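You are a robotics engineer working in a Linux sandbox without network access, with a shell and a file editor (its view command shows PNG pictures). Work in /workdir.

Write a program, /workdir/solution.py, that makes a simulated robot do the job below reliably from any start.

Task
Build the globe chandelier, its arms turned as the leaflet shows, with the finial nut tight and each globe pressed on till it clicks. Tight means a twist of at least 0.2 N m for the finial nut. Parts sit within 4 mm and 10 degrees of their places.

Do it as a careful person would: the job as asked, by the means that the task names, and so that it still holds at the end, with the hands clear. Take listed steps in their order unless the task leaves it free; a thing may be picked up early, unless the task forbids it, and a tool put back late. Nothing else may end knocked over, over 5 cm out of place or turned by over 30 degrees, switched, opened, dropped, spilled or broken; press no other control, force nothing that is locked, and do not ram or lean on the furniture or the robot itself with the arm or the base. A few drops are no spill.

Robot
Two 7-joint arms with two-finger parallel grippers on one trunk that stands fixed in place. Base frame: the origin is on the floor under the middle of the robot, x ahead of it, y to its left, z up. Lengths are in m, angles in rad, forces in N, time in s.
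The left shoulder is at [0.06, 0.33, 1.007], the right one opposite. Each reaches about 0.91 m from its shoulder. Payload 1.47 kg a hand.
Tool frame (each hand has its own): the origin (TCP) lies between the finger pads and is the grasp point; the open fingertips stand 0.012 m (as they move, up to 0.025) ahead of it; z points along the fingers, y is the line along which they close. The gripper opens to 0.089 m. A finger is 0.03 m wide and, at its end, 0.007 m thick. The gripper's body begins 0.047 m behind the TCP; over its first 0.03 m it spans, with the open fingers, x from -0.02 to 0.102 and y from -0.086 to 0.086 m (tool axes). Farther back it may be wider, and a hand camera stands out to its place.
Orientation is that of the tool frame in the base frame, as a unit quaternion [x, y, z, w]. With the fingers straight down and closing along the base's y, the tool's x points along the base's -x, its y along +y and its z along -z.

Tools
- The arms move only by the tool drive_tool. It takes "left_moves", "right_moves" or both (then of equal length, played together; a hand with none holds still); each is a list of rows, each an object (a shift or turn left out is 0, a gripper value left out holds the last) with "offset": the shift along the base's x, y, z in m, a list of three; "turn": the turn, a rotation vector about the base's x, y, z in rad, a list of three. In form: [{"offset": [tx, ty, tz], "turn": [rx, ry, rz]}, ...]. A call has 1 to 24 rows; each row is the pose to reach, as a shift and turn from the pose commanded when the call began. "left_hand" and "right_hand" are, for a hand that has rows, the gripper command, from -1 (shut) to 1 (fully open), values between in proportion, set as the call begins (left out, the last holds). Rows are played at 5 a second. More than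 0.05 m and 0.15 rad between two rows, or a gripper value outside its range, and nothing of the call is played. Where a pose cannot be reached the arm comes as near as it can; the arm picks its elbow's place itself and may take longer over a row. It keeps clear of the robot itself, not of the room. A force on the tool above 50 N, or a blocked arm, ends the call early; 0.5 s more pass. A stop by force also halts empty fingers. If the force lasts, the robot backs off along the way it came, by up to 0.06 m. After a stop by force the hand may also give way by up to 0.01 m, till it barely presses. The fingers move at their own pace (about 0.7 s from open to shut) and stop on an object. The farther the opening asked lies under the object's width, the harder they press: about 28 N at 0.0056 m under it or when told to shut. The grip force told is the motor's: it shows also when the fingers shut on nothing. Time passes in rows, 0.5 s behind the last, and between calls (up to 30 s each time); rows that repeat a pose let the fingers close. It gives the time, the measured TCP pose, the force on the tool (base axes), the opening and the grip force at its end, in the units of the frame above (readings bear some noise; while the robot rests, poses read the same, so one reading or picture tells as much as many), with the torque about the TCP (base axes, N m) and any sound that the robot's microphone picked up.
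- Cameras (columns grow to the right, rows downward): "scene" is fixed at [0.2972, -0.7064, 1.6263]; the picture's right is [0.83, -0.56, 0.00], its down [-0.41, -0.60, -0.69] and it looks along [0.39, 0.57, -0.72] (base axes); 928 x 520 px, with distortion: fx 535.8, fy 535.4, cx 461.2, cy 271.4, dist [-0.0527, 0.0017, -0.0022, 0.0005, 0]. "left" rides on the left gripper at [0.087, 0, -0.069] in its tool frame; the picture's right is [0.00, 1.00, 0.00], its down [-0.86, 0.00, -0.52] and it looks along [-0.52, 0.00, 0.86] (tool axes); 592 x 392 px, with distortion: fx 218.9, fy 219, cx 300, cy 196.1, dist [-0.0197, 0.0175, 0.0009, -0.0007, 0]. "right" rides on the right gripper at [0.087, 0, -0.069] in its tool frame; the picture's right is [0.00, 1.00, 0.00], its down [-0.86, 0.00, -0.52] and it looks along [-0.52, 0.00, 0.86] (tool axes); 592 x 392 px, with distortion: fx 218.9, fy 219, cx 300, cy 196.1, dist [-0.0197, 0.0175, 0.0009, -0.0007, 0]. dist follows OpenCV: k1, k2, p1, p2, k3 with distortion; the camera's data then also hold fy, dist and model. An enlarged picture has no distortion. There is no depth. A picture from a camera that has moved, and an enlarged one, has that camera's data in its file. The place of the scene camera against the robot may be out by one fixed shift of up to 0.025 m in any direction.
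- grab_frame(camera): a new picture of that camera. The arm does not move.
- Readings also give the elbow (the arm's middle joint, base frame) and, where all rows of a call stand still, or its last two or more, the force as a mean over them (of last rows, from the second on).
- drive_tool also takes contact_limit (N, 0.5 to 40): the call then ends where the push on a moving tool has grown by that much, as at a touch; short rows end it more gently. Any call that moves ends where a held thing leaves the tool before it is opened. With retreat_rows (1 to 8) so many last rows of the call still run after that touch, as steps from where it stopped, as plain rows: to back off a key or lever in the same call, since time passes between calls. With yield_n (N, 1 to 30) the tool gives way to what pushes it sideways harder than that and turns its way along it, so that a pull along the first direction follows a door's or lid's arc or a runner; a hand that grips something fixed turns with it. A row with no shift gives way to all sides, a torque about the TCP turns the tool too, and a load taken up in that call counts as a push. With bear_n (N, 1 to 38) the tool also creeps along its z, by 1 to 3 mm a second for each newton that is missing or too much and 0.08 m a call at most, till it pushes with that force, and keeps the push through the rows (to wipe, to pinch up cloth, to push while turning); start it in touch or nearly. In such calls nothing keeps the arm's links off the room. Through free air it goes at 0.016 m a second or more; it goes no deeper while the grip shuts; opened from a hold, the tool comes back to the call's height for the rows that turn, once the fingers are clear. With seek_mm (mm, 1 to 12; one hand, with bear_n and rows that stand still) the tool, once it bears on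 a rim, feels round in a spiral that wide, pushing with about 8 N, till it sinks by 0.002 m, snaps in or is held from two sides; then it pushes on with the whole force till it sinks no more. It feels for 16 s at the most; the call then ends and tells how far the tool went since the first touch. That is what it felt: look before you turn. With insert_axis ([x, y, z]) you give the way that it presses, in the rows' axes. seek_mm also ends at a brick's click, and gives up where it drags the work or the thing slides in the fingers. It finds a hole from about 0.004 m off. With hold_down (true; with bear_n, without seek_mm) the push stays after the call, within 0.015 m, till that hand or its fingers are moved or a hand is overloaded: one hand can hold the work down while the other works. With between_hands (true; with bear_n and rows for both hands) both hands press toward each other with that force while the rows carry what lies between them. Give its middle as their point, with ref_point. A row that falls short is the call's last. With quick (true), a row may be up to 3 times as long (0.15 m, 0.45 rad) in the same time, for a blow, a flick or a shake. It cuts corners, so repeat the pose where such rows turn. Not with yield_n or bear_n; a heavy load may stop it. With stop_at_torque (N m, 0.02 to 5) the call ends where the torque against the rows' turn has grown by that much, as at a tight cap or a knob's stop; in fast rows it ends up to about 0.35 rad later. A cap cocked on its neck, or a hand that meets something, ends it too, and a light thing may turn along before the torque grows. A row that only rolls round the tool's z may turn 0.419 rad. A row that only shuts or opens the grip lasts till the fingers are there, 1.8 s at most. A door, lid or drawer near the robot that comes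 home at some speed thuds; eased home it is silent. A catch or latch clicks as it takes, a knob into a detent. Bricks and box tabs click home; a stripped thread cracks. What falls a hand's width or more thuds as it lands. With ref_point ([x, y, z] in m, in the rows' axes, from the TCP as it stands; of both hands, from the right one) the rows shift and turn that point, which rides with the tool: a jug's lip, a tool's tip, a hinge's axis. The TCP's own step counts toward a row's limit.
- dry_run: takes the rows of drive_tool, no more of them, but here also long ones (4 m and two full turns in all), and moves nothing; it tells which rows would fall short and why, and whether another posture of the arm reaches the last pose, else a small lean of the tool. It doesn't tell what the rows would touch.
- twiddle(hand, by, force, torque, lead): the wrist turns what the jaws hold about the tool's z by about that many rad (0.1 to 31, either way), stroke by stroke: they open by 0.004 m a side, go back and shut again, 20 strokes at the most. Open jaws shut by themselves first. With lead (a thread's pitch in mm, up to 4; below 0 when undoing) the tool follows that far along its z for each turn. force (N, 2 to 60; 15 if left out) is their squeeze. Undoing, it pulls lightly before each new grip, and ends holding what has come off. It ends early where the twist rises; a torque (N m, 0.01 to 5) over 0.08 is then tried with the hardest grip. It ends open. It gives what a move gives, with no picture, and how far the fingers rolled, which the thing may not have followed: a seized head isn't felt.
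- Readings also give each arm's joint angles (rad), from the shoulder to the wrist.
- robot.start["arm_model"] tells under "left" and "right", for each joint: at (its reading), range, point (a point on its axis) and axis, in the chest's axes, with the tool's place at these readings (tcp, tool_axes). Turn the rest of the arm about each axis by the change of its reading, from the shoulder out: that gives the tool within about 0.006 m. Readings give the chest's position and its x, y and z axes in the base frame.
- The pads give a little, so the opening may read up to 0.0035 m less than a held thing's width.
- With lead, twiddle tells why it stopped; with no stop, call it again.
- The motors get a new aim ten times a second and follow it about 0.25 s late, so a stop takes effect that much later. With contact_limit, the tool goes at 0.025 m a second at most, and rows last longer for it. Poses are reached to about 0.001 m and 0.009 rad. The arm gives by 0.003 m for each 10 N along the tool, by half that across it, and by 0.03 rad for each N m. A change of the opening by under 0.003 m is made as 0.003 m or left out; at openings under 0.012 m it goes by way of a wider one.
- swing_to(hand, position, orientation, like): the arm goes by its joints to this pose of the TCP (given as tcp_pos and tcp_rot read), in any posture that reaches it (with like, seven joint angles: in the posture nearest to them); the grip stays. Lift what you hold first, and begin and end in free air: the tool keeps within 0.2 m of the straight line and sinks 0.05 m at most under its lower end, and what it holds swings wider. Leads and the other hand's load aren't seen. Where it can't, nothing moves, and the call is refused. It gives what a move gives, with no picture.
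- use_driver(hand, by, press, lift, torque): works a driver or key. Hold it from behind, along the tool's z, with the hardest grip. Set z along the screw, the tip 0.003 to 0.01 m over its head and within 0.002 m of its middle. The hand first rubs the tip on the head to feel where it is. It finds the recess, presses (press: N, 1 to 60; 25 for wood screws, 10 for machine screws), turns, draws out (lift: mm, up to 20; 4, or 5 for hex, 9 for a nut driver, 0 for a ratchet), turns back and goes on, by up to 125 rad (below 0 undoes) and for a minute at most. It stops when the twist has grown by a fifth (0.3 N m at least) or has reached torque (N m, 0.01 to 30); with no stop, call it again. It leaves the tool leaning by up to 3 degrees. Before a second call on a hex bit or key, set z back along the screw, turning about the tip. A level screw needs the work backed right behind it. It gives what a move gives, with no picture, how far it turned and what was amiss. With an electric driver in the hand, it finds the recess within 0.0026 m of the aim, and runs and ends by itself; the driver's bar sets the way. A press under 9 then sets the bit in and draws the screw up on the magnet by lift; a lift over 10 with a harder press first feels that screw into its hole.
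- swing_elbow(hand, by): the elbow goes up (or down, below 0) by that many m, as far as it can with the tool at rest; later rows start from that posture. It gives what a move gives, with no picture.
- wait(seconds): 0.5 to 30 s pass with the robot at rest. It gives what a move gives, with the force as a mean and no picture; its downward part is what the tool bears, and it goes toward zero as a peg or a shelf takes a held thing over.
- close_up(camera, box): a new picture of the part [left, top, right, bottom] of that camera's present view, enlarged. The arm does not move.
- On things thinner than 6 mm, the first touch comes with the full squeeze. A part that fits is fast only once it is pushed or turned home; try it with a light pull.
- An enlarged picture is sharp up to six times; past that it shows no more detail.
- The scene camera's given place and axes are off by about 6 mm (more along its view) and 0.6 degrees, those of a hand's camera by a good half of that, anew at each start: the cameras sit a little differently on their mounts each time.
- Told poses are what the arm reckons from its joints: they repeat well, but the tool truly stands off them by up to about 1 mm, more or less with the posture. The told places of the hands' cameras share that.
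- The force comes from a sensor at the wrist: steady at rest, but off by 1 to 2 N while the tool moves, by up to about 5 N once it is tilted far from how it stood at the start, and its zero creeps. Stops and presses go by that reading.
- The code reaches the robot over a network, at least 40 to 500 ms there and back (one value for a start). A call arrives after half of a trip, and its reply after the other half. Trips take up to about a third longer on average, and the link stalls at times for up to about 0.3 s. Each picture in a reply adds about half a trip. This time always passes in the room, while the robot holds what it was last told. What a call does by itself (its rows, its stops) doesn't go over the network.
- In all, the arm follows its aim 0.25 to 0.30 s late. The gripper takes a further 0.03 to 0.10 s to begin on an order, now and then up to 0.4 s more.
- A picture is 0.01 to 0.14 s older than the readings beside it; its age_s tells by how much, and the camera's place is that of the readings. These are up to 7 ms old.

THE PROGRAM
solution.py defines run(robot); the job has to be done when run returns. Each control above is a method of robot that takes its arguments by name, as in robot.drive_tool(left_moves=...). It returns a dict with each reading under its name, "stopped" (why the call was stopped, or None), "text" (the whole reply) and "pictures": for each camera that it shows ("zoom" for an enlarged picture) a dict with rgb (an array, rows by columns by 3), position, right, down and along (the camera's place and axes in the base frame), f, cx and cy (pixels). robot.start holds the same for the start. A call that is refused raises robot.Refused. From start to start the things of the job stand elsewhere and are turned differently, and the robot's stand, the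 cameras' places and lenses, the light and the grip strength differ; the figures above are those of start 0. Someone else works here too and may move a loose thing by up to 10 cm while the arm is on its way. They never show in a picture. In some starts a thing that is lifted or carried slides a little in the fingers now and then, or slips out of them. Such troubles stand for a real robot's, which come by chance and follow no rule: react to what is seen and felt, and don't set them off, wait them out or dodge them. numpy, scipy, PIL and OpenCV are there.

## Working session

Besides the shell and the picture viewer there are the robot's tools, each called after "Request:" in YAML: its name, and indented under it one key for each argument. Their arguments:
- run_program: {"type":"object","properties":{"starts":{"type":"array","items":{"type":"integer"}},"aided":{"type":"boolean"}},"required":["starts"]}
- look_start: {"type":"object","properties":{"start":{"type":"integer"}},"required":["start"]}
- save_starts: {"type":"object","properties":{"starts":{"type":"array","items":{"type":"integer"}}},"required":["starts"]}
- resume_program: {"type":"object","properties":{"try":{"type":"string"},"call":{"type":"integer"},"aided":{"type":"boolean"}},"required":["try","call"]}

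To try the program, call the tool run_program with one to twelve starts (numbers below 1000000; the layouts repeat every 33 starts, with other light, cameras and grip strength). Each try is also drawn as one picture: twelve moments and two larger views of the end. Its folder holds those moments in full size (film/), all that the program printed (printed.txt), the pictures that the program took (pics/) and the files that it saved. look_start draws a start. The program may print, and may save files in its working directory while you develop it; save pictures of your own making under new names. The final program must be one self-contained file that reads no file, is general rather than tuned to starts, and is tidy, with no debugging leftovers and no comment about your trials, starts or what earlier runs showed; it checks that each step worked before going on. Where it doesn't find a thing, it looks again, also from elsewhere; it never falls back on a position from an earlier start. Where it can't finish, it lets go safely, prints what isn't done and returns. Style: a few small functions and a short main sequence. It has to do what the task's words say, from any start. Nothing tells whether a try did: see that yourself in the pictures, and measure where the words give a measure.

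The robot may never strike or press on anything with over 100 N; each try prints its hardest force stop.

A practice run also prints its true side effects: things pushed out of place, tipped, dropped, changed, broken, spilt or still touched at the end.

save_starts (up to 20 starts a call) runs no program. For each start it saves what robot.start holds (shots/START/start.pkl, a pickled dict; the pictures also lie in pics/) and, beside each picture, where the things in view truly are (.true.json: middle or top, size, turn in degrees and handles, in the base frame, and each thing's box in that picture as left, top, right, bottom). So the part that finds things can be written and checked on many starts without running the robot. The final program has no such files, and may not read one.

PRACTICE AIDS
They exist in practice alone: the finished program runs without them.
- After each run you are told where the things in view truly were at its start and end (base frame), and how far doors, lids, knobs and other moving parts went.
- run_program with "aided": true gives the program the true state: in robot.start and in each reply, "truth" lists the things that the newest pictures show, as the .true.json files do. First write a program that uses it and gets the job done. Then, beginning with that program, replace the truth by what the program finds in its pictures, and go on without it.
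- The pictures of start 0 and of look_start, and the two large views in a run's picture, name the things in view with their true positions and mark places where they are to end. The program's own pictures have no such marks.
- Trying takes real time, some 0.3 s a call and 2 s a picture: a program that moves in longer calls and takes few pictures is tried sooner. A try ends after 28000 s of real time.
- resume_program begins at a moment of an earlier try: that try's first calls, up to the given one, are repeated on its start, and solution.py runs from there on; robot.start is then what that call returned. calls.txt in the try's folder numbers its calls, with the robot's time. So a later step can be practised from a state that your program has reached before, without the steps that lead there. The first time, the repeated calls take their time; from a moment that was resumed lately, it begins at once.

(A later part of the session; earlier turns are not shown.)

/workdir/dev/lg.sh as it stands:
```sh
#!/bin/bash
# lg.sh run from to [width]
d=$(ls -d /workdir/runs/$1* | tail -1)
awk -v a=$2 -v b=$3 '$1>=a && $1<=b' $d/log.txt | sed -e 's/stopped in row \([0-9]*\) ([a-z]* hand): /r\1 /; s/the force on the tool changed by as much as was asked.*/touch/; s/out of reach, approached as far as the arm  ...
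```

Request:
run_program:
  starts: [2,4]
  aided: true

```text
start 2: the program crashed; ended at 309 s after 166 calls; force stops 0; side effects: ch finial is still touched; picture: runs/015_start2/film.png
truly, at the start (base frame, m): chandelier stem middle [0.7, -0.043, 0.835], turned -89.0 degrees; long brass arm middle [0.749, 0.302, 0.76], turned 3.0 degrees; spacer sleeve middle [0.537, -0.406, 0.755], turned -80.0 degrees; medium brass arm middle [0.697, 0.417, 0.76], turned 11.0 degrees; spacer sleeve middle [0.603, -0.448, 0.755], turned -90.0 degrees; short brass arm middle [0.748, 0.165, 0.76], turned 2.0 degrees; opal globe middle [0.569, -0.25, 0.775], turned -90.0 degrees; opal globe middle [0.654, -0.25, 0.775], turned -90.0 degrees; opal globe middle [0.739, -0.25, 0.775], turned -90.0 degrees; opal globe middle [0.569, -0.335, 0.775], turned -90.0 degrees; opal globe middle [0.654, -0.335, 0.775], turned -90.0 degrees; opal globe middle [0.739, -0.335, 0.775], turned -90.0 degrees; finial nut middle [0.726, -0.449, 0.753], turned -64.0 degrees; leaflet middle [0.917, -0.273, 0.873], turned -88.0 degrees
truly, at the end (base frame, m): chandelier stem middle [0.567, -0.048, 0.835], turned -72.0 degrees; long brass arm middle [0.749, 0.302, 0.76], turned 3.0 degrees; spacer sleeve middle [0.537, -0.406, 0.755], turned -80.0 degrees; medium brass arm middle [0.697, 0.417, 0.76], turned 11.0 degrees; spacer sleeve middle [0.603, -0.448, 0.755], turned -90.0 degrees; short brass arm middle [0.748, 0.165, 0.76], turned 2.0 degrees; opal globe middle [0.569, -0.25, 0.775], turned -90.0 degrees; opal globe middle [0.654, -0.25, 0.775], turned -90.0 degrees; opal globe middle [0.739, -0.25, 0.775], turned -90.0 degrees; opal globe middle [0.569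, -0.335, 0.775], turned -90.0 degrees; opal globe middle [0.654, -0.335, 0.775], turned -90.0 degrees; opal globe middle [0.739, -0.335, 0.775], turned -90.0 degrees; finial nut middle [0.567, -0.048, 0.94], turned -76.0 degrees; leaflet middle [0.917, -0.273, 0.873], turned -88.0 degrees
Traceback (most recent call last):
  File "solution.py", line 970, in run
    try: _run(_Proxy(robot))
         ~~~~^^^^^^^^^^^^^^^
  File "solution.py", line 906, in run
    roll(-4.5, bear_n=4); say('forward', start)
    ~~~~^^^^^^^^^^^^^^^^
  File "solution.py", line 889, in roll
    return hand.drive([{"turn": [0, 0, by * (k + 1) / n]} for k in range(n)], ref_point=list(ref), **o)
           ~~~~~~~~~~^^^^^^^^^^^^^^^^^^^^^^^^^^^^^^^^^^^^^^^^^^^^^^^^^^^^^^^^^^^^^^^^^^^^^^^^^^^^^^^^^^
  File "solution.py", line 404, in drive
    return self.order("drive_tool", **{f"{self.side}_moves": rows}, **options)
           ~~~~~~~~~~^^^^^^^^^^^^^^^^^^^^^^^^^^^^^^^^^^^^^^^^^^^^^^^^^^^^^^^^^
  File "solution.py", line 401, in order
    raise Trouble(f"the {self.side} hand's order was refused: {refusal}") from None
<run_path>.Trouble: the right hand's order was refused: row 1 steps farther than a row can; nothing moved

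start 4: the program ran to its end; ended at 254 s after 140 calls; force stops 0; side effects: ch finial is still touched; picture: runs/015_start4/film.png
truly, at the start (base frame, m): chandelier stem middle [0.694, 0.026, 0.835], turned -72.0 degrees; long brass arm middle [0.752, 0.324, 0.76], turned -1.0 degrees; spacer sleeve middle [0.571, -0.409, 0.755], turned -77.0 degrees; medium brass arm middle [0.656, 0.418, 0.76], turned 16.0 degrees; spacer sleeve middle [0.645, -0.401, 0.755], turned -95.0 degrees; short brass arm middle [0.763, 0.199, 0.76], turned 14.0 degrees; opal globe middle [0.569, -0.25, 0.775], turned -90.0 degrees; opal globe middle [0.654, -0.249, 0.775], turned -97.0 degrees; opal globe middle [0.739, -0.25, 0.775], turned -90.0 degrees; opal globe middle [0.569, -0.335, 0.775], turned -90.0 degrees; opal globe middle [0.654, -0.335, 0.775], turned -90.0 degrees; opal globe middle [0.739, -0.335, 0.775], turned -90.0 degrees; finial nut middle [0.727, -0.427, 0.753], turned -67.0 degrees
truly, at the end (base frame, m): chandelier stem middle [0.565, -0.036, 0.84], turned 15.0 degrees; long brass arm middle [0.752, 0.324, 0.76], turned -1.0 degrees; spacer sleeve middle [0.571, -0.409, 0.755], turned -77.0 degrees; medium brass arm middle [0.656, 0.418, 0.76], turned 16.0 degrees; spacer sleeve middle [0.645, -0.401, 0.755], turned -95.0 degrees; short brass arm middle [0.763, 0.199, 0.76], turned 14.0 degrees; opal globe middle [0.569, -0.25, 0.775], turned -90.0 degrees; opal globe middle [0.654, -0.249, 0.775], turned -97.0 degrees; opal globe middle [0.739, -0.25, 0.775], turned -90.0 degrees; opal globe middle [0.569, -0.335, 0.775], turned -90.0 degrees; opal globe middle [0.654, -0.335, 0.775], turned -90.0 degrees; opal globe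 middle [0.739, -0.335, 0.775], turned -90.0 degrees; finial nut middle [0.559, -0.04, 0.945], turned 123.0 degrees
```

```bash
cd /workdir && for s in 2 4; do echo == $s; grep -A400 -m1 "EXP ---" runs/015_start$s/log.txt | grep -v "FIT\|travel\|^ " | sed -e 's/stopped in row \([0-9]*\) ([a-z]* hand): /r\1 /; s/the force on the tool changed by as much as was asked.*/touch/; s/, /,/g; s/  */ /g' | awk '/EXP/ || /STOP/ || /\{/' | cut -c1-330; done
```

```text
== 2
66 92s EXP --- 0 0
66 92s EXP hover [ 0.7 -0.9 -0. ] [-0.2 -0.5 -0.8] 0.0268
67 94s r [ 0.5698 -0.0492 0.9587] y-80 l0.5 F [0.0,-0.5,-0.1] T [0.04,-0.03,0.01] g 0.0268 q 0.5 0.4 -1.2 STOP r4 touch
67 94s EXP touch [-0.3 0.2 -6.6] [ 0. -0.5 -0.1] 0.0268
68 106s r [ 0.5698 -0.0489 0.9575] y-81 l0.2 F [-1.3,-0.9,-0.1] T [-0.02,0.01,0.01] g 0.0268 q 0.5 0.4 -1.2 STOP r3 it sank and bears again,or is held from two sides; the commanded pose is now the measured one {'the right tool went since the first touch': [-0.0001,0.0002,-0.0013]}
68 106s EXP seek [-0.3 0.5 -7.8] [-1.3 -0.9 -0.1] 0.0268
69 108s EXP back [ 0.5 -0.6 -9.2] [-1.9 -2.2 1.3] 0.0268
70 112s EXP forward [ 0.3 -0.3 -10.3] [-3.7 -3.9 2.8] 0.0268
71 113s EXP pull3 [ 0.3 -0.3 -10.3] [-1.8 -2.8 -1.3] 0.0268
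72 113s EXP pull5 [ 0.3 -0.3 -10.3] [-1.2 -2.7 -5.7] 0.0268
73 114s EXP rest [ 0.3 -0.3 -10.3] [-4.4 -4.2 1.6] 0.0268
74 118s EXP undo [ 0. -0.5 -9.2] [-3.7 -4.3 3.7] 0.0264
75 120s EXP lift [ 0.1 -0.1 2.8] [-0.3 -0.3 -1.2] 0.0264
82 126s EXP --- 1 0
82 126s EXP hover [ 0.9 0.2 -0.7] [ 0.1 0.4 -1. ] 0.0264
83 128s r [ 0.5703 -0.0497 0.9562] y-80 l0.3 F [-0.7,-0.2,0.0] T [0.0,-0.03,0.03] g 0.0264 q 0.4 0.4 -1.2 STOP r4 touch
83 128s EXP touch [ 0.1 0.6 -6.2] [-0.7 -0.2 0. ] 0.0264
84 130s EXP bear [ 0.1 0.6 -6.2] [-5.9 -3. 5.4] 0.0264
85 132s EXP back [ 2.2 -0. -7.7] [-1.1 -1.9 2.7] 0.0268
86 135s EXP forward [ 0.1 1.8 -8.6] [-3.9 -2. 2. ] 0.0268
87 136s EXP pull3 [ 0.1 1.8 -8.6] [-3.1 -1.5 -1.5] 0.0268
88 137s EXP pull5 [ 0.1 1.8 -8.6] [-2.9 -0.7 -5.8] 0.0268
89 138s EXP rest [ 0.1 1.8 -8.6] [-6. -2.3 0.2] 0.0268
90 142s EXP undo [ 1.9 0.7 -7.9] [-0.2 -0.2 1.5] 0.0268
91 143s EXP lift [1.4 0.3 5.5] [ 0.2 -0.6 -2. ] 0.0268
98 150s EXP --- 2 90
98 150s EXP hover [-0. 2.3 -0.4] [-0.6 -0.1 -0.9] 0.0268
99 152s r [ 0.5712 -0.0497 0.9571] y-80 l0.4 F [-0.2,0.1,-0.1] T [-0.02,-0.04,0.01] g 0.0268 q 0.3 0.4 -1.2 STOP r4 touch
99 152s EXP touch [ 0.3 2.5 -4.1] [-0.2 0.1 -0.1] 0.0268
100 170s r [ 0.5706 -0.0521 0.9537] y-81 l1.0 F [0.5,1.4,7.8] T [-0.06,-0.05,0.0] g 0.0268 q 0.3 0.4 -1.2 {'the right tool went since the first touch': [-0.001,-0.0023,-0.0035]}
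100 170s EXP seek [-0.3 0.1 -7.5] [0.5 1.4 7.8] 0.0268
101 171s EXP back [ 1. 2.1 -9.4] [0.2 2.1 2.2] 0.0264
102 175s EXP forward [ -1. 4.6 -10.8] [0.6 2.2 2.9] 0.0264
103 176s EXP pull3 [ -1. 4.6 -10.8] [ 1.4 3.2 -1.5] 0.0264
104 176s EXP pull5 [ -1. 4.6 -10.8] [ 2.4 3.7 -4.2] 0.0264
105 177s EXP rest [ -1. 4.6 -10.8] [-0.4 2.3 3.1] 0.0264
106 181s EXP undo [ 1.3 2.7 -9.6] [-0.5 1.1 4.4] 0.0264
107 183s EXP lift [1.1 1.9 2.6] [-0.5 -0.2 -1.1] 0.0264
114 190s EXP --- 3 180
114 190s EXP hover [-2.8 -0.3 -0.6] [-0.1 -0.1 -1. ] 0.0264
115 191s r [ 0.5681 -0.052 0.954 ] y-79 l1.1 F [-0.2,-0.1,-0.4] T [-0.04,-0.04,0.0] g 0.0264 q 0.2 0.4 -1.2 STOP r4 touch
115 191s EXP touch [-3. 0.4 -4.5] [-0.2 -0.1 -0.4] 0.0264
116 208s r [ 0.5705 -0.0524 0.9512] y-78 l1.1 F [-2.9,0.0,6.8] T [-0.01,-0.05,-0.07] g 0.0264 q 0.2 0.4 -1.2 {'the right tool went since the first touch': [0.0024,-0.0003,-0.003]}
116 208s EXP seek [-0.6 0. -7.3] [-2.9 0. 6.8] 0.0264
117 210s EXP back [ 1.5 2.4 -9.7] [0.7 2.4 1.5] 0.0268
118 214s EXP forward [ -1.9 6.7 -10.7] [-0.3 1.9 3.2] 0.0268
119 214s EXP pull3 [ -1.9 6.6 -10.7] [ 3.6 3.5 -1.7] 0.0268
120 215s EXP pull5 [ -2.2 6.2 -10.5] [ 3.5 3.3 -3.8] 0.0268
121 216s EXP rest [ -1.9 6.6 -10.7] [0.4 1.4 3. ] 0.0268
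122 220s EXP undo [ 1.8 3.9 -9.7] [-0.6 1.4 4.7] 0.0268
123 221s EXP lift [1.1 2.4 2. ] [ 0.4 0. -1.3] 0.0268
130 228s EXP --- 1.5 270
130 228s EXP hover [-0.6 -2.2 -1.1] [ 0. -0.4 -1.1] 0.0268
131 229s r [ 0.571 -0.055 0.9512] y-79 l1.3 F [0.3,-1.1,-0.2] T [0.14,0.05,0.0] g 0.0268 q 0.2 0.4 -1.2 STOP r4 touch
131 229s EXP touch [ 0.5 -1.5 -3.9] [ 0.3 -1.1 -0.2] 0.0268
132 238s r [ 0.57 -0.0526 0.9482] y-79 l1.2 F [-0.8,-1.0,0.4] T [0.06,-0.01,0.01] g 0.0268 q 0.2 0.4 -1.2 STOP r3 it sank and bears again,or is held from two sides; the commanded pose is now the measured one {'the right tool went since the first touch': [-0.0009,0.0028,-0.003]}
132 238s EXP seek [-0.5 0.9 -6.9] [-0.8 -1. 0.4] 0.0268
133 240s EXP back [ 4.1 3.1 -8.5] [-2.2 -3.1 2.3] 0.0268
134 243s EXP forward [-1.1 9.3 -9.7] [-4.3 -4.9 3.5] 0.0268
135 244s EXP pull3 [-1.1 9.3 -9.7] [-2.6 -2.7 -0.7] 0.0268
136 245s EXP pull5 [-1.1 9.4 -9.7] [-1.1 -2.2 -5.3] 0.0268
137 246s EXP rest [-1.1 9.4 -9.7] [-4.6 -4.3 1.5] 0.0268
138 250s EXP undo [ 5.4 5.7 -8.5] [ 0.7 -3. 1.8] 0.0268
139 251s EXP lift [3.7 7.6 3.7] [ 0. -1. -1.1] 0.0268
146 258s EXP --- 2.5 45
146 258s EXP hover [1.6 2.6 0.4] [ 0.2 -0.7 -0.8] 0.0268
147 259s r [ 0.5742 -0.0528 0.9491] y-77 l1.4 F [0.0,-0.6,-0.3] T [0.05,0.01,0.01] g 0.0268 q 0.2 0.4 -1.2 STOP r4 touch
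147 259s EXP touch [ 1.6 2.7 -4.3] [ 0. -0.6 -0.3] 0.0268
148 267s r [ 0.5724 -0.055 0.9459] y-77 l1.5 F [-0.6,-0.6,0.3] T [0.03,0.07,0.01] g 0.0268 q 0.1 0.4 -1.2 STOP r3 it sank and bears again,or is held from two sides; the commanded pose is now the measured one {'the right tool went since the first touch': [-0.0017,-0.002,-0.0031]}
148 267s EXP seek [-0.2 0.5 -7.5] [-0.6 -0.6 0.3] 0.0268
149 268s EXP back [ 4.9 4.8 -8.7] [-1.6 -2.7 1.8] 0.0268
150 272s EXP forward [ -1.9 12. -10. ] [-2.8 -4.1 3.7] 0.0268
151 273s EXP pull3 [ -1.9 12. -10. ] [ 0. -3. -1.] 0.0268
152 274s EXP pull5 [ -1.9 12. -10. ] [ 1.3 -2.6 -4.1] 0.0268
153 275s EXP rest [ -1.9 12. -10. ] [-1.1 -4. 1.5] 0.0268
154 279s EXP undo [ 4.6 8.3 -8.8] [-2.2 -3.9 4. ] 0.0268
155 280s EXP lift [4.4 9.4 3.1] [ 0.2 -0.2 -0.9] 0.0268
162 289s EXP --- 0 0
162 289s EXP hover [ 0.2 0.8 -0.8] [ 0.1 -0.2 -1.1] 0.0268
163 290s r [ 0.5728 -0.0557 0.9444] y-76 l1.3 F [-0.4,-0.4,0.3] T [0.05,-0.01,0.03] g 0.0268 q 0.1 0.4 -1.2 STOP r4 touch
163 290s EXP touch [-0.2 0.6 -6.6] [-0.4 -0.4 0.3] 0.0268
164 307s r [ 0.5726 -0.0562 0.9431] y-80 l2.1 F [-4.5,-0.3,9.5] T [0.14,0.03,0.05] g 0.0264 q 0.1 0.4 -1.2 {'the right tool went since the first touch': [-0.0003,-0.0004,-0.0013]}
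164 307s EXP seek [-0.4 0.1 -7.9] [-4.5 -0.3 9.5] 0.0264
165 309s EXP back [ 5.7 6.2 -8.6] [0. 3.5 2.2] 0.0268
== 4
67 97s EXP --- 0 0
67 97s EXP hover [-0.2 -0.4 -0.2] [ 0. -0.1 -0.9] 0.0268
68 99s r [ 0.5803 -0.0493 0.9577] y-81 l0.1 F [-0.1,0.0,-0.1] T [-0.01,0.03,0.01] g 0.0268 q 0.5 0.4 -1.2 STOP r4 touch
68 99s EXP touch [-0.2 0.1 -6.6] [-0.1 0. -0.1] 0.0268
69 116s r [ 0.5766 -0.0469 0.9574] y-82 l0.9 F [6.7,-5.2,6.7] T [-0.1,-0.16,0.0] g 0.0268 q 0.5 0.4 -1.2 {'the right tool went since the first touch': [-0.0037,0.0023,-0.0002]}
69 116s EXP seek [-3.9 2.5 -6.9] [ 6.7 -5.2 6.7] 0.0268
70 118s EXP back [-9.2 8.3 -9.8] [-0.3 0.3 0.4] 0.0268
71 122s EXP forward [-11.8 10.7 -10.7] [-3.4 1.7 2.2] 0.0268
72 122s EXP pull3 [-11.8 10.7 -10.7] [-2.3 2.5 -1.8] 0.0268
73 124s EXP pull5 [-11.8 10.7 -10.7] [-0.9 3.1 -5. ] 0.0268
74 124s EXP rest [-11.7 10.6 -10.7] [-4.1 1.7 2.5] 0.0268
75 128s EXP undo [ -9.8 9. -10.1] [-1.1 1. 3. ] 0.0268
76 130s EXP lift [-9.7 7.9 3. ] [-0.2 -0.1 -1.1] 0.0268
83 138s EXP --- 1 0
83 138s EXP hover [ 0.8 0.2 -1.1] [-0.4 0.4 -1.1] 0.0268
84 139s r [ 0.5707 -0.0421 0.957 ] y-80 l0.4 F [-0.3,-0.2,0.1] T [0.0,-0.04,-0.01] g 0.0268 q 0.4 0.4 -1.2 STOP r4 touch
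84 139s EXP touch [ 1.3 0.1 -4.2] [-0.3 -0.2 0.1] 0.0268
85 142s EXP bear [ 1.3 0.1 -4.2] [-1.8 -1. 4.5] 0.0268
86 143s EXP back [ 2.3 1.3 -7.3] [-1.2 -0.1 3.2] 0.0268
87 147s EXP forward [-0.3 4.4 -8.5] [-1.3 2.5 2.2] 0.0268
88 148s EXP pull3 [-0.3 4.4 -8.5] [ 0.3 2.9 -1.9] 0.0268
89 149s EXP pull5 [-0.3 4.4 -8.5] [ 1.4 3.5 -4.8] 0.0268
90 150s EXP rest [-0.3 4.3 -8.5] [-1. 2.6 0.7] 0.0268
91 154s EXP undo [ 1.6 2. -7.9] [-0.6 0.7 2.6] 0.0268
92 156s EXP lift [1.6 1. 5.8] [-0.1 0.1 -0.9] 0.0268
99 164s EXP --- 2 90
99 164s EXP hover [ 0. 2. -0.4] [-0.4 0. -0.6] 0.0268
100 166s r [ 0.5702 -0.0408 0.956 ] y-80 l0.2 F [0.0,-0.1,-0.2] T [0.0,-0.02,-0.01] g 0.0268 q 0.3 0.4 -1.2 STOP r4 touch
100 166s EXP touch [ 0.6 2.5 -4. ] [ 0. -0.1 -0.2] 0.0268
101 173s r [ 0.5694 -0.0425 0.9529] y-80 l0.3 F [-0.6,0.0,0.5] T [-0.07,-0.02,0.01] g 0.0268 q 0.3 0.4 -1.2 STOP r3 it sank and bears again,or is held from two sides; the commanded pose is now the measured one {'the right tool went since the first touch': [-0.0005,-0.0015,-0.003]}
101 173s EXP seek [-0.2 0.8 -7.1] [-0.6 0. 0.5] 0.0268
102 175s EXP back [ 2.5 2. -8.2] [-1.7 -2.3 2.9] 0.0264
103 179s EXP forward [-0.7 5.5 -9. ] [-2.4 -2.9 2.6] 0.0264
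104 180s EXP pull3 [-0.7 5.5 -9. ] [-1.9 -2.3 -1.7] 0.0264
105 181s EXP pull5 [-0.7 5.5 -8.9] [-1.3 -1.9 -7.1] 0.0264
106 182s EXP rest [-0.7 5.5 -9. ] [-4.5 -3.8 -0.1] 0.0264
107 186s EXP undo [ 3. 3.5 -8.1] [-1.4 -2.5 0.8] 0.0264
108 188s EXP lift [1.6 5.2 4.5] [-0.6 -0.1 -0.9] 0.0264
115 196s EXP --- 3 180
115 196s EXP hover [-2.9 -0. -0.9] [-0.4 0.2 -1.2] 0.0264
116 198s r [ 0.5688 -0.0443 0.9542] y-79 l0.3 F [1.4,0.5,-0.2] T [-0.05,-0.06,-0.01] g 0.0264 q 0.2 0.4 -1.2 STOP r4 touch
116 198s EXP touch [-2.1 0.3 -4.3] [ 1.4 0.5 -0.2] 0.0264
117 205s r [ 0.5663 -0.045 0.9532] y-79 l1.3 F [4.3,1.7,-1.4] T [-0.01,0.07,-0.02] g 0.0264 q 0.2 0.4 -1.2 STOP r3 it sank and bears again,or is held from two sides; the commanded pose is now the measured one {'the right tool went since the first touch': [-0.0037,-0.0013,0.0013]}
117 205s EXP seek [-4.6 -0.4 -5.3] [ 4.3 1.7 -1.4] 0.0264
118 207s EXP back [-3.1 2.8 -8. ] [1.3 2.6 1.5] 0.0268
119 211s EXP forward [-8.6 9.2 -9. ] [-2.9 4.3 -0.3] 0.0268
120 212s EXP pull3 [-8.5 8.7 -8.8] [-2.5 4.6 -2.4] 0.0268
121 213s EXP pull5 [-8.6 8.3 -8.8] [-1.8 3.9 -4.6] 0.0268
122 214s EXP rest [-8.9 8.6 -9. ] [-2.5 4. 0.1] 0.0268
123 218s EXP undo [-0.9 5.1 -6.3] [5.2 4.1 1.7] 0.0264
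124 219s EXP lift [-2.7 3.1 5.2] [-0.4 0.2 -1.3] 0.0264
131 227s EXP --- 1.5 270
131 227s EXP hover [-0.4 -1.7 -0. ] [-0.5 0.3 -1.3] 0.0264
132 228s r [ 0.5714 -0.0455 0.9526] y-80 l1.6 F [-0.4,-0.3,0.2] T [0.0,-0.04,0.0] g 0.0264 q 0.2 0.4 -1.1 STOP r4 touch
132 228s EXP touch [ 0.3 -1.5 -3.6] [-0.4 -0.3 0.2] 0.0264
133 240s r [ 0.5676 -0.0447 0.9508] y-81 l2.0 F [4.1,2.5,-1.9] T [-0.07,0.05,-0.03] g 0.0264 q 0.2 0.4 -1.1 STOP r3 it sank and bears again,or is held from two sides; the commanded pose is now the measured one {'the right tool went since the first touch': [-0.0038,0.0011,-0.0018]}
133 240s EXP seek [-3.5 -0.7 -5.4] [ 4.1 2.5 -1.9] 0.0264
134 241s EXP back [-0.3 6.7 -7.8] [0.6 3.4 1. ] 0.0268
135 245s EXP forward [-8.4 16.8 -7.3] [-2.9 6. 1.6] 0.0268
136 246s EXP pull3 [-8.1 16.1 -6.7] [-2.1 5.1 -2.4] 0.0268
137 247s EXP pull5 [-8.1 15.2 -6.6] [-2.2 5.1 -3.6] 0.0268
138 248s EXP rest [-8.4 16.7 -7.1] [-2.8 5.9 1.3] 0.0268
139 252s EXP undo [ 3.1 8.4 -3.8] [5.4 4.4 3.5] 0.0264
140 254s r [ 0.5723 -0.0372 0.9517] y17 l2.1 F [1.7,1.9,-6.3] T [-0.16,-0.12,0.01] g 0.0264 q 0.0 0.5 -2.7 STOP r4 touch
140 254s EXP lift [ 1.2 6.8 -4.5] [ 1.7 1.9 -6.3] 0.0264
```

```bash
cd /workdir; for s in 0 1 2 4 5 6; do echo == $s; grep "PRINT trouble" runs/014_start$s/log.txt | head -12 | cut -c1-100; done; dev/lg.sh 014_start6 76 135 250 | grep -v "park\|travel"
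```

```text
== 0
75 127s PRINT trouble: the long arm is not in the fingers
103 182s PRINT trouble: the long arm is not on its seat
179 327s PRINT trouble: the medium arm is not in the fingers
207 377s PRINT trouble: the medium arm did not go on
349 636s PRINT trouble: the finial nut did not go on
== 1
144 231s PRINT trouble: the medium arm is not on its seat
270 440s PRINT trouble: the finial nut does not get tight
284 462s PRINT trouble: the finial nut is nowhere to be seen
297 482s PRINT trouble: the finial nut is nowhere to be seen
310 504s PRINT trouble: the finial nut is nowhere to be seen
323 524s PRINT trouble: the finial nut is nowhere to be seen
336 544s PRINT trouble: the finial nut is nowhere to be seen
349 564s PRINT trouble: the finial nut is nowhere to be seen
== 2
== 4
305 647s PRINT trouble: the globe does not sit right in the fingers
== 5
== 6
87 128s PRINT trouble: the long arm did not go on
101 156s PRINT trouble: the long arm did not go on
199 306s PRINT trouble: the medium arm is not in the fingers
329 505s PRINT trouble: the finial nut did not go on
81 118s FIT sight stem [80,81] (0.5798 -0.0480 0.7404 y100.2 r0.0 p-0.0) q0.90 d [-0.2 -1.9 0.4] truth [0.58,-0.048] z0.740 y-80 t0
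83 118s FIT check_hold long arm [82,83] (0.5520 -0.1642 0.9422 y-80.1 r-0.1 p2.7) q0.88 d [-0.3 -0.1 -4.2] truth [0.553,-0.166] z0.932 y-80 t3
83 118s FIT check_hold long arm [82,83] (0.5520 -0.1642 0.9422 y-80.1 r-0.1 p2.7) q0.88 d [ 0.1 -0.1 -0. ] truth [0.553,-0.166] z0.932 y-80 t3
83 118s FIT check_hold long arm [82,83] (0.5520 -0.1642 0.9422 y-80.1 r-0.2 p2.7) q0.86 d [ 0.3 -0.1 4.2] truth [0.553,-0.166] z0.932 y-80 t3
83 118s FIT check_hold long arm [82,83] (0.5517 -0.1627 0.9289 y-80.1 r-0.1 p6.5) q0.31 FAIL d [ 0.8 -0.1 -4.9] truth [0.553,-0.166] z0.932 y-80 t3
84 123s l lower<put_on [0.566 0.0312 0.9636] y-80 l2.6 F [-0.2,-0.1,-2.2] T [0.2,0.0,0.01] g 0.0119 q 0.5 0.4 2.3 
85 125s l lower<put_on [0.5658 0.0324 0.9453] y-80 l2.7 F [-0.7,1.3,-1.9] T [0.19,0.04,-0.02] g 0.0119 q 0.5 0.4 2.2 STOP r7 touch
86 126s l lower<put_on [0.5658 0.0322 0.9456] y-80 l2.9 F [-0.6,2.1,-1.1] T [0.11,0.0,0.0] g 0.0119 q 0.5 0.4 2.2 STOP r2 touch
87 128s l lower<put_on [0.5662 0.031 0.9626] y-80 l2.9 F [-0.1,-0.1,-2.4] T [0.2,0.01,0.0] g 0.0119 q 0.5 0.4 2.2 
87 128s PRINT trouble: the long arm did not go on
95 146s FIT sight stem [94,95] (0.5801 -0.0483 0.7405 y100.2 r0.0 p-0.0) q0.90 d [-0.4 -0.2 0.5] truth [0.58,-0.048] z0.740 y-80 t0
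97 146s FIT check_hold long arm [96,97] (0.5552 -0.1650 0.9419 y-79.7 r-0.1 p2.8) q0.85 d [0.4 0.1 0.9] truth [0.556,-0.166] z0.932 y-80 t3
97 146s FIT check_hold long arm [96,97] (0.5552 -0.1650 0.9419 y-79.7 r-0.1 p2.8) q0.84 d [0.6 0.1 5.1] truth [0.556,-0.166] z0.932 y-80 t3
97 146s FIT check_hold long arm [96,97] (0.5550 -0.1634 0.9286 y-79.6 r-0.1 p6.6) q0.28 FAIL d [ 1. 0.3 -4.1] truth [0.556,-0.166] z0.932 y-80 t3
97 146s FIT check_hold long arm [96,97] (0.5544 -0.1606 0.9249 y-79.6 r-0.1 p9.1) q0.29 FAIL d [-0.6 0.1 -4. ] truth [0.556,-0.166] z0.932 y-80 t3
98 151s l lower<put_on [0.5653 0.0313 0.9633] y-80 l2.7 F [-0.1,-0.1,-2.3] T [0.18,0.01,0.01] g 0.0119 q 0.5 0.4 2.3 
99 153s l lower<put_on [0.5659 0.0322 0.9461] y-80 l2.7 F [-0.8,1.2,-1.8] T [0.16,-0.01,-0.02] g 0.0119 q 0.5 0.4 2.2 STOP r7 touch
100 155s l lower<put_on [0.5658 0.0323 0.9459] y-80 l2.9 F [-0.3,0.2,-2.1] T [0.19,-0.01,0.0] g 0.0119 q 0.5 0.4 2.2 STOP r3 touch
101 156s l lower<put_on [0.5659 0.0318 0.962 ] y-80 l2.5 F [-0.1,0.0,-2.4] T [0.18,-0.01,0.0] g 0.0119 q 0.5 0.4 2.3 
101 156s PRINT trouble: the long arm did not go on
106 171s l set_down<stand_clear [0.6082 0.3058 0.7913] y-3 l0.4 F [-0.6,0.4,-1.4] T [-0.05,-0.02,0.0] g 0.0119 q -0.3 0.5 -3.0 STOP r6 touch
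107 172s l grip<release [0.6081 0.3057 0.7916] y-3 l0.4 F [-0.2,0.0,0.0] T [0.01,-0.04,0.01] g 0.0357 q -0.3 0.5 -3.0 
108 173s l set_down<stand_clear [0.6069 0.3055 0.8712] y-3 l0.2 F [-0.2,0.1,-0.1] T [0.0,-0.03,0.0] g 0.0357 q -0.3 0.4 -3.0 
112 182s l grip<release [0.4603 0.36 1.0298] y45 l0.1 F [-0.2,0.1,-0.1] T [-0.01,-0.03,0.01] g 0.0887 q -0.0 -0.3 -2.4 
114 183s SPOT long arm ['0.672 0.400 12','0.696 0.300 -3','0.742 0.298 -3','0.834 0.296 0']
116 183s FIT find long arm [115,116] (0.6659 0.3997 0.7392 y13.6 r-0.0 p-0.0) q0.39 FAIL d [-6. 1. -0.8] truth [0.688,0.301] z0.740 y-3 t0
118 183s FIT find long arm [117,118] (0.6871 0.3002 0.7415 y-3.0 r0.0 p-0.0) q0.45 FAIL d [-8.9 -0.3 1.5] truth [0.688,0.301] z0.740 y-3 t0
120 183s FIT find long arm [119,120] (0.7452 0.2978 0.7396 y-2.9 r0.0 p0.0) q0.27 FAIL d [ 3.2 -0.1 -0.4] truth [0.688,0.301] z0.740 y-3 t0
122 183s FIT find long arm [121,122] (0.8340 0.2932 0.7397 y-2.9 r-0.0 p-0.0) q0.31 FAIL d [-0. -2.8 -0.3] truth [0.688,0.301] z0.740 y-3 t0
124 192s SPOT long arm ['0.666 0.400 15','0.674 0.170 -9','0.716 0.412 15','0.678 0.300 0']
126 192s FIT find long arm [125,126] (0.6653 0.4011 0.7404 y13.8 r-0.0 p0.0) q0.41 FAIL d [-0.4 1.2 0.4] truth [0.688,0.301] z0.740 y-3 t0
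128 192s FIT find long arm [127,128] (0.6706 0.1711 0.7393 y-9.3 r-0.0 p-0.0) q0.22 FAIL d [-3.5 0.6 -0.7] truth [0.688,0.301] z0.740 y-3 t0
130 192s FIT find long arm [129,130] (0.7205 0.4148 0.7403 y13.9 r-0.0 p-0.0) q0.30 FAIL d [5. 1.6 0.3] truth [0.688,0.301] z0.740 y-3 t0
132 192s FIT find long arm [131,132] (0.6865 0.3005 0.7419 y-2.6 r-0.0 p-0.0) q0.91 d [8.5 0.5 1.9] truth [0.688,0.301] z0.740 y-3 t0
133 201s l grip<release [0.5998 0.0397 1.0306] y0 l0.2 F [-0.4,0.1,0.1] T [-0.01,-0.07,0.0] g 0.036 q 0.4 0.5 -2.6 
```

```bash
cd /workdir && for s in 0 1 2 4 5 6; do echo == $s; grep " l lower<\|PRINT trouble.*go on" runs/014_start$s/log.txt | sed -e 's/stopped in row \([0-9]*\) ([a-z]* hand): /r\1 /; s/the force on the tool changed by as much as was asked.*/touch/; s/, /,/g; s/  */ /g; s/lower<put_on//; s/ g 0.*q .* STOP/ STOP/; s/ g 0.*q .*//' | cut -c1-130; done
```

```text
== 0
128 232s l  [0.5582 0.0314 0.9639] y-80 l3.2 F [-0.9,-1.2,-1.5] T [0.36,-0.09,-0.01]
129 234s l  [0.5591 0.0326 0.9456] y-80 l3.3 F [-2.0,-0.4,-0.9] T [0.21,-0.03,-0.1] STOP r7 touch
130 239s l  [0.5585 0.0326 0.8583] y-80 l3.1 F [-3.0,0.7,-1.5] T [0.29,-0.03,-0.18]
131 242s l  [0.5585 0.0325 0.8303] y-80 l3.3 F [-2.3,-0.4,-0.9] T [0.28,0.0,-0.14] STOP r8 touch
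132 244s l  [0.5586 0.0327 0.8301] y-80 l3.4 F [-2.2,-0.7,-1.2] T [0.27,-0.08,-0.1] STOP r1 touch
204 370s l  [ 0.5155 -0.0282 0.9641] y-20 l0.3 F [0.0,-0.6,-1.4] T [0.13,0.12,-0.01]
205 373s l  [ 0.5151 -0.0274 0.944 ] y-20 l0.2 F [-2.3,1.2,1.0] T [0.14,0.03,0.02] STOP r7 touch
206 374s l  [ 0.5153 -0.0276 0.944 ] y-20 l0.3 F [-2.2,1.1,1.0] T [0.16,0.04,0.04] STOP r3 touch
207 377s l  [ 0.515 -0.0265 0.9635] y-21 l0.5 F [-0.3,-0.8,-1.2] T [0.17,0.07,-0.02]
207 377s PRINT trouble: the medium arm did not go on
238 432s l  [ 0.5167 -0.0279 0.9642] y-20 l0.2 F [-0.2,-0.2,-1.0] T [0.07,0.07,-0.02]
239 434s l  [ 0.5155 -0.0274 0.9448] y-20 l0.2 F [-0.7,-0.6,-1.2] T [0.14,0.02,-0.01] STOP r7 touch
240 436s l  [ 0.5157 -0.0273 0.9281] y-20 l0.2 F [-0.5,-0.7,-1.0] T [0.16,0.04,-0.02] STOP r6 touch
241 439s l  [ 0.5156 -0.0278 0.8922] y-20 l0.1 F [-0.6,-0.2,-0.9] T [0.13,0.05,0.0] STOP r11 touch
242 441s l  [ 0.5155 -0.0274 0.8797] y-20 l0.2 F [-0.1,-0.7,-1.0] T [0.19,0.09,0.01] STOP r4 touch
243 443s l  [ 0.5157 -0.0274 0.8797] y-20 l0.2 F [-3.0,1.6,0.8] T [0.2,-0.01,0.06] STOP r1 touch
300 542s l  [ 0.5392 -0.0755 0.9623] y40 l0.1 F [-0.3,-0.2,-1.0] T [0.01,-0.01,-0.01]
301 545s l  [ 0.539 -0.0763 0.9283] y40 l0.0 F [-0.7,-1.2,-0.6] T [0.15,-0.06,-0.01] STOP r10 touch
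302 546s l  [ 0.539 -0.0766 0.9282] y40 l0.2 F [-2.3,-0.9,3.6] T [0.18,-0.1,0.05]
349 636s PRINT trouble: the finial nut did not go on
== 1
84 128s l  [0.555 0.0314 0.9651] y-80 l6.9 F [-0.3,0.0,-2.2] T [0.16,0.0,-0.01]
85 133s l  [0.5551 0.0321 0.8788] y-80 l6.9 F [-2.8,2.2,-0.6] T [0.11,0.03,-0.2]
86 136s l  [0.5555 0.0319 0.8309] y-80 l6.9 F [-0.4,-0.1,-1.7] T [0.14,0.01,0.0] STOP r13 touch
87 137s l  [0.5549 0.0323 0.8307] y-80 l7.0 F [-1.3,0.1,-1.4] T [0.14,0.08,-0.1] STOP r1 touch
171 282s l  [ 0.5114 -0.0282 0.9636] y-20 l5.0 F [-0.2,-0.1,-1.6] T [0.03,0.1,0.01]
172 284s l  [ 0.5107 -0.0287 0.9457] y-20 l5.0 F [-1.8,1.2,-0.9] T [0.08,0.11,0.04] STOP r7 touch
173 289s l  [ 0.5107 -0.0286 0.8807] y-20 l5.1 F [-0.1,-0.1,-1.8] T [0.04,0.09,0.01] STOP r18 touch
174 290s l  [ 0.5107 -0.0287 0.8806] y-20 l5.1 F [-2.2,1.1,-0.2] T [0.09,0.07,0.04] STOP r2 touch
229 362s l  [ 0.5378 -0.0773 0.9601] y40 l0.3 F [-0.5,0.0,-1.5] T [-0.04,-0.02,0.01]
230 364s l  [ 0.537 -0.0769 0.9427] y40 l0.2 F [-0.3,0.0,-1.6] T [-0.06,0.01,0.0] STOP r7 touch
231 366s l  [ 0.5374 -0.0769 0.9276] y40 l0.1 F [-0.8,-0.6,0.2] T [-0.02,-0.01,0.01] STOP r5 touch
232 367s l  [ 0.5373 -0.0769 0.9275] y40 l0.0 F [-3.2,-0.1,4.6] T [0.09,-0.05,0.07]
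== 2
83 117s l  [0.5546 0.0283 0.9647] y-80 l0.1 F [-0.1,-0.4,-1.7] T [0.22,0.03,0.0]
84 122s l  [0.5543 0.0283 0.8788] y-80 l0.3 F [-0.2,-0.6,-1.7] T [0.18,0.09,-0.04]
85 125s l  [0.5543 0.0282 0.8298] y-80 l0.5 F [-1.1,0.7,1.9] T [-0.05,0.04,-0.07]
86 126s l  [0.5544 0.0284 0.8294] y-80 l0.9 F [-3.0,2.1,5.4] T [-0.23,0.01,-0.16]
140 200s l  [ 0.5124 -0.0303 0.9622] y-19 l0.1 F [-0.3,0.4,-1.3] T [-0.03,0.07,0.02]
141 202s l  [ 0.5119 -0.0312 0.9426] y-19 l0.2 F [-0.5,0.2,-2.1] T [-0.02,0.05,0.0] STOP r8 touch
142 206s l  [ 0.5119 -0.0311 0.8784] y-19 l0.1 F [-0.3,-0.5,-1.2] T [0.11,0.07,0.01] STOP r17 touch
143 207s l  [ 0.5119 -0.0313 0.8783] y-19 l0.2 F [-0.8,0.0,0.3] T [0.08,0.01,0.02] STOP r1 touch
198 286s l  [ 0.5368 -0.0785 0.9617] y40 l0.1 F [-0.7,0.2,-1.4] T [-0.1,-0.04,0.01]
199 288s l  [ 0.5365 -0.0789 0.9284] y40 l0.1 F [-3.2,0.3,2.9] T [-0.01,0.05,0.08]
200 289s l  [ 0.5365 -0.079 0.9283] y41 l0.3 F [-4.8,1.2,6.7] T [0.11,-0.01,0.14]
== 4
85 126s l  [0.5676 0.0304 0.9649] y-80 l0.4 F [-0.3,-0.6,-1.8] T [0.24,-0.01,0.0]
86 131s l  [0.5676 0.0317 0.8785] y-80 l0.2 F [-2.7,2.1,-1.1] T [0.12,0.05,-0.18]
87 134s l  [0.5674 0.0318 0.8302] y-80 l0.2 F [-1.2,0.1,-1.9] T [0.19,0.05,-0.08] STOP r13 touch
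140 216s l  [ 0.5247 -0.0273 0.9633] y-20 l0.3 F [-0.1,-0.1,-1.9] T [0.05,0.1,0.0]
141 222s l  [ 0.5242 -0.0274 0.8797] y-20 l0.3 F [0.1,0.0,-1.8] T [0.08,0.09,0.02] STOP r22 touch
142 223s l  [ 0.5241 -0.0274 0.8797] y-20 l0.3 F [-0.4,0.1,-1.4] T [0.08,0.05,0.02] STOP r1 touch
194 301s l  [ 0.5513 -0.0745 0.9615] y41 l0.1 F [0.3,-0.2,-2.0] T [0.0,0.07,0.0]
195 304s l  [ 0.5497 -0.0749 0.9287] y41 l0.1 F [-1.0,0.5,-0.3] T [-0.01,0.03,0.05] STOP r10 touch
196 305s l  [ 0.5498 -0.0751 0.9286] y41 l0.1 F [-0.6,0.0,-0.3] T [0.0,0.0,0.03] STOP r1 touch
== 5
88 126s l  [0.5532 0.0278 0.9626] y-79 l0.3 F [0.0,0.1,-2.1] T [0.17,0.02,0.01]
89 131s l  [0.5538 0.0282 0.877 ] y-79 l0.4 F [0.0,-0.4,-2.2] T [0.17,0.03,0.0]
90 134s l  [0.5543 0.0283 0.8279] y-79 l0.5 F [-1.7,0.9,2.5] T [-0.1,0.01,-0.1]
143 207s l  [ 0.5133 -0.0314 0.9631] y-19 l0.2 F [0.1,0.2,-1.9] T [0.01,0.11,0.0]
144 209s l  [ 0.5128 -0.0314 0.9433] y-19 l0.3 F [-0.5,0.6,-2.2] T [0.08,0.12,0.04] STOP r7 touch
145 213s l  [ 0.5128 -0.0315 0.8795] y-19 l0.3 F [-0.2,0.4,-1.8] T [0.07,0.09,0.04] STOP r17 touch
146 214s l  [ 0.5127 -0.0315 0.8787] y-19 l0.3 F [-0.7,0.7,-0.8] T [0.02,0.03,0.03] STOP r1 touch
199 283s l  [ 0.5377 -0.0786 0.9631] y40 l0.1 F [0.2,0.5,-1.5] T [-0.12,0.05,0.0]
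200 286s l  [ 0.537 -0.0791 0.9284] y41 l0.0 F [-1.8,1.4,3.0] T [0.04,-0.02,0.1]
201 287s l  [ 0.537 -0.0792 0.9283] y41 l0.3 F [-2.5,2.0,5.5] T [0.13,-0.04,0.12]
== 6
84 123s l  [0.566 0.0312 0.9636] y-80 l2.6 F [-0.2,-0.1,-2.2] T [0.2,0.0,0.01]
85 125s l  [0.5658 0.0324 0.9453] y-80 l2.7 F [-0.7,1.3,-1.9] T [0.19,0.04,-0.02] STOP r7 touch
86 126s l  [0.5658 0.0322 0.9456] y-80 l2.9 F [-0.6,2.1,-1.1] T [0.11,0.0,0.0] STOP r2 touch
87 128s l  [0.5662 0.031 0.9626] y-80 l2.9 F [-0.1,-0.1,-2.4] T [0.2,0.01,0.0]
87 128s PRINT trouble: the long arm did not go on
98 151s l  [0.5653 0.0313 0.9633] y-80 l2.7 F [-0.1,-0.1,-2.3] T [0.18,0.01,0.01]
99 153s l  [0.5659 0.0322 0.9461] y-80 l2.7 F [-0.8,1.2,-1.8] T [0.16,-0.01,-0.02] STOP r7 touch
100 155s l  [0.5658 0.0323 0.9459] y-80 l2.9 F [-0.3,0.2,-2.1] T [0.19,-0.01,0.0] STOP r3 touch
101 156s l  [0.5659 0.0318 0.962 ] y-80 l2.5 F [-0.1,0.0,-2.4] T [0.18,-0.01,0.0]
101 156s PRINT trouble: the long arm did not go on
150 229s l  [0.5655 0.0304 0.9637] y-80 l0.0 F [-0.5,-0.3,-2.1] T [0.22,-0.04,0.01]
151 235s l  [0.5652 0.0314 0.8774] y-80 l0.2 F [-0.1,1.9,-2.7] T [0.22,0.02,0.02]
152 238s l  [0.5656 0.0315 0.8402] y-80 l0.0 F [-1.5,2.6,-1.4] T [0.12,-0.01,-0.05] STOP r12 touch
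153 239s l  [0.5654 0.0315 0.8297] y-80 l0.2 F [-0.4,0.7,-2.0] T [0.18,0.01,-0.01] STOP r4 touch
154 240s l  [0.5657 0.0316 0.8297] y-80 l0.2 F [-0.9,0.1,-1.9] T [0.17,-0.01,-0.04] STOP r1 touch
223 339s l  [ 0.5227 -0.0289 0.9626] y-19 l0.3 F [-0.1,-0.2,-1.5] T [0.06,0.08,0.01]
224 341s l  [ 0.5222 -0.0282 0.9432] y-19 l0.5 F [-1.4,0.7,-2.2] T [0.15,0.15,0.04] STOP r7 touch
225 343s l  [ 0.5221 -0.0282 0.9233] y-19 l0.3 F [-1.0,0.6,-1.5] T [0.06,0.07,0.02] STOP r8 touch
226 346s l  [ 0.522 -0.0283 0.8793] y-19 l0.3 F [-0.2,-0.1,-1.8] T [0.08,0.08,0.01] STOP r12 touch
227 347s l  [ 0.5221 -0.0282 0.8792] y-19 l0.4 F [-2.1,1.2,-0.5] T [0.08,0.06,0.03] STOP r1 touch
280 424s l  [ 0.5475 -0.0762 0.9616] y40 l0.1 F [-0.4,-0.3,-1.3] T [-0.01,-0.01,0.0]
281 427s l  [ 0.5472 -0.0764 0.9289] y40 l0.1 F [-0.9,0.3,0.7] T [0.07,-0.02,0.04] STOP r10 touch
282 428s l  [ 0.5471 -0.0765 0.9287] y40 l0.4 F [-2.1,1.2,4.4] T [0.16,-0.06,0.09]
329 505s PRINT trouble: the finial nut did not go on
```

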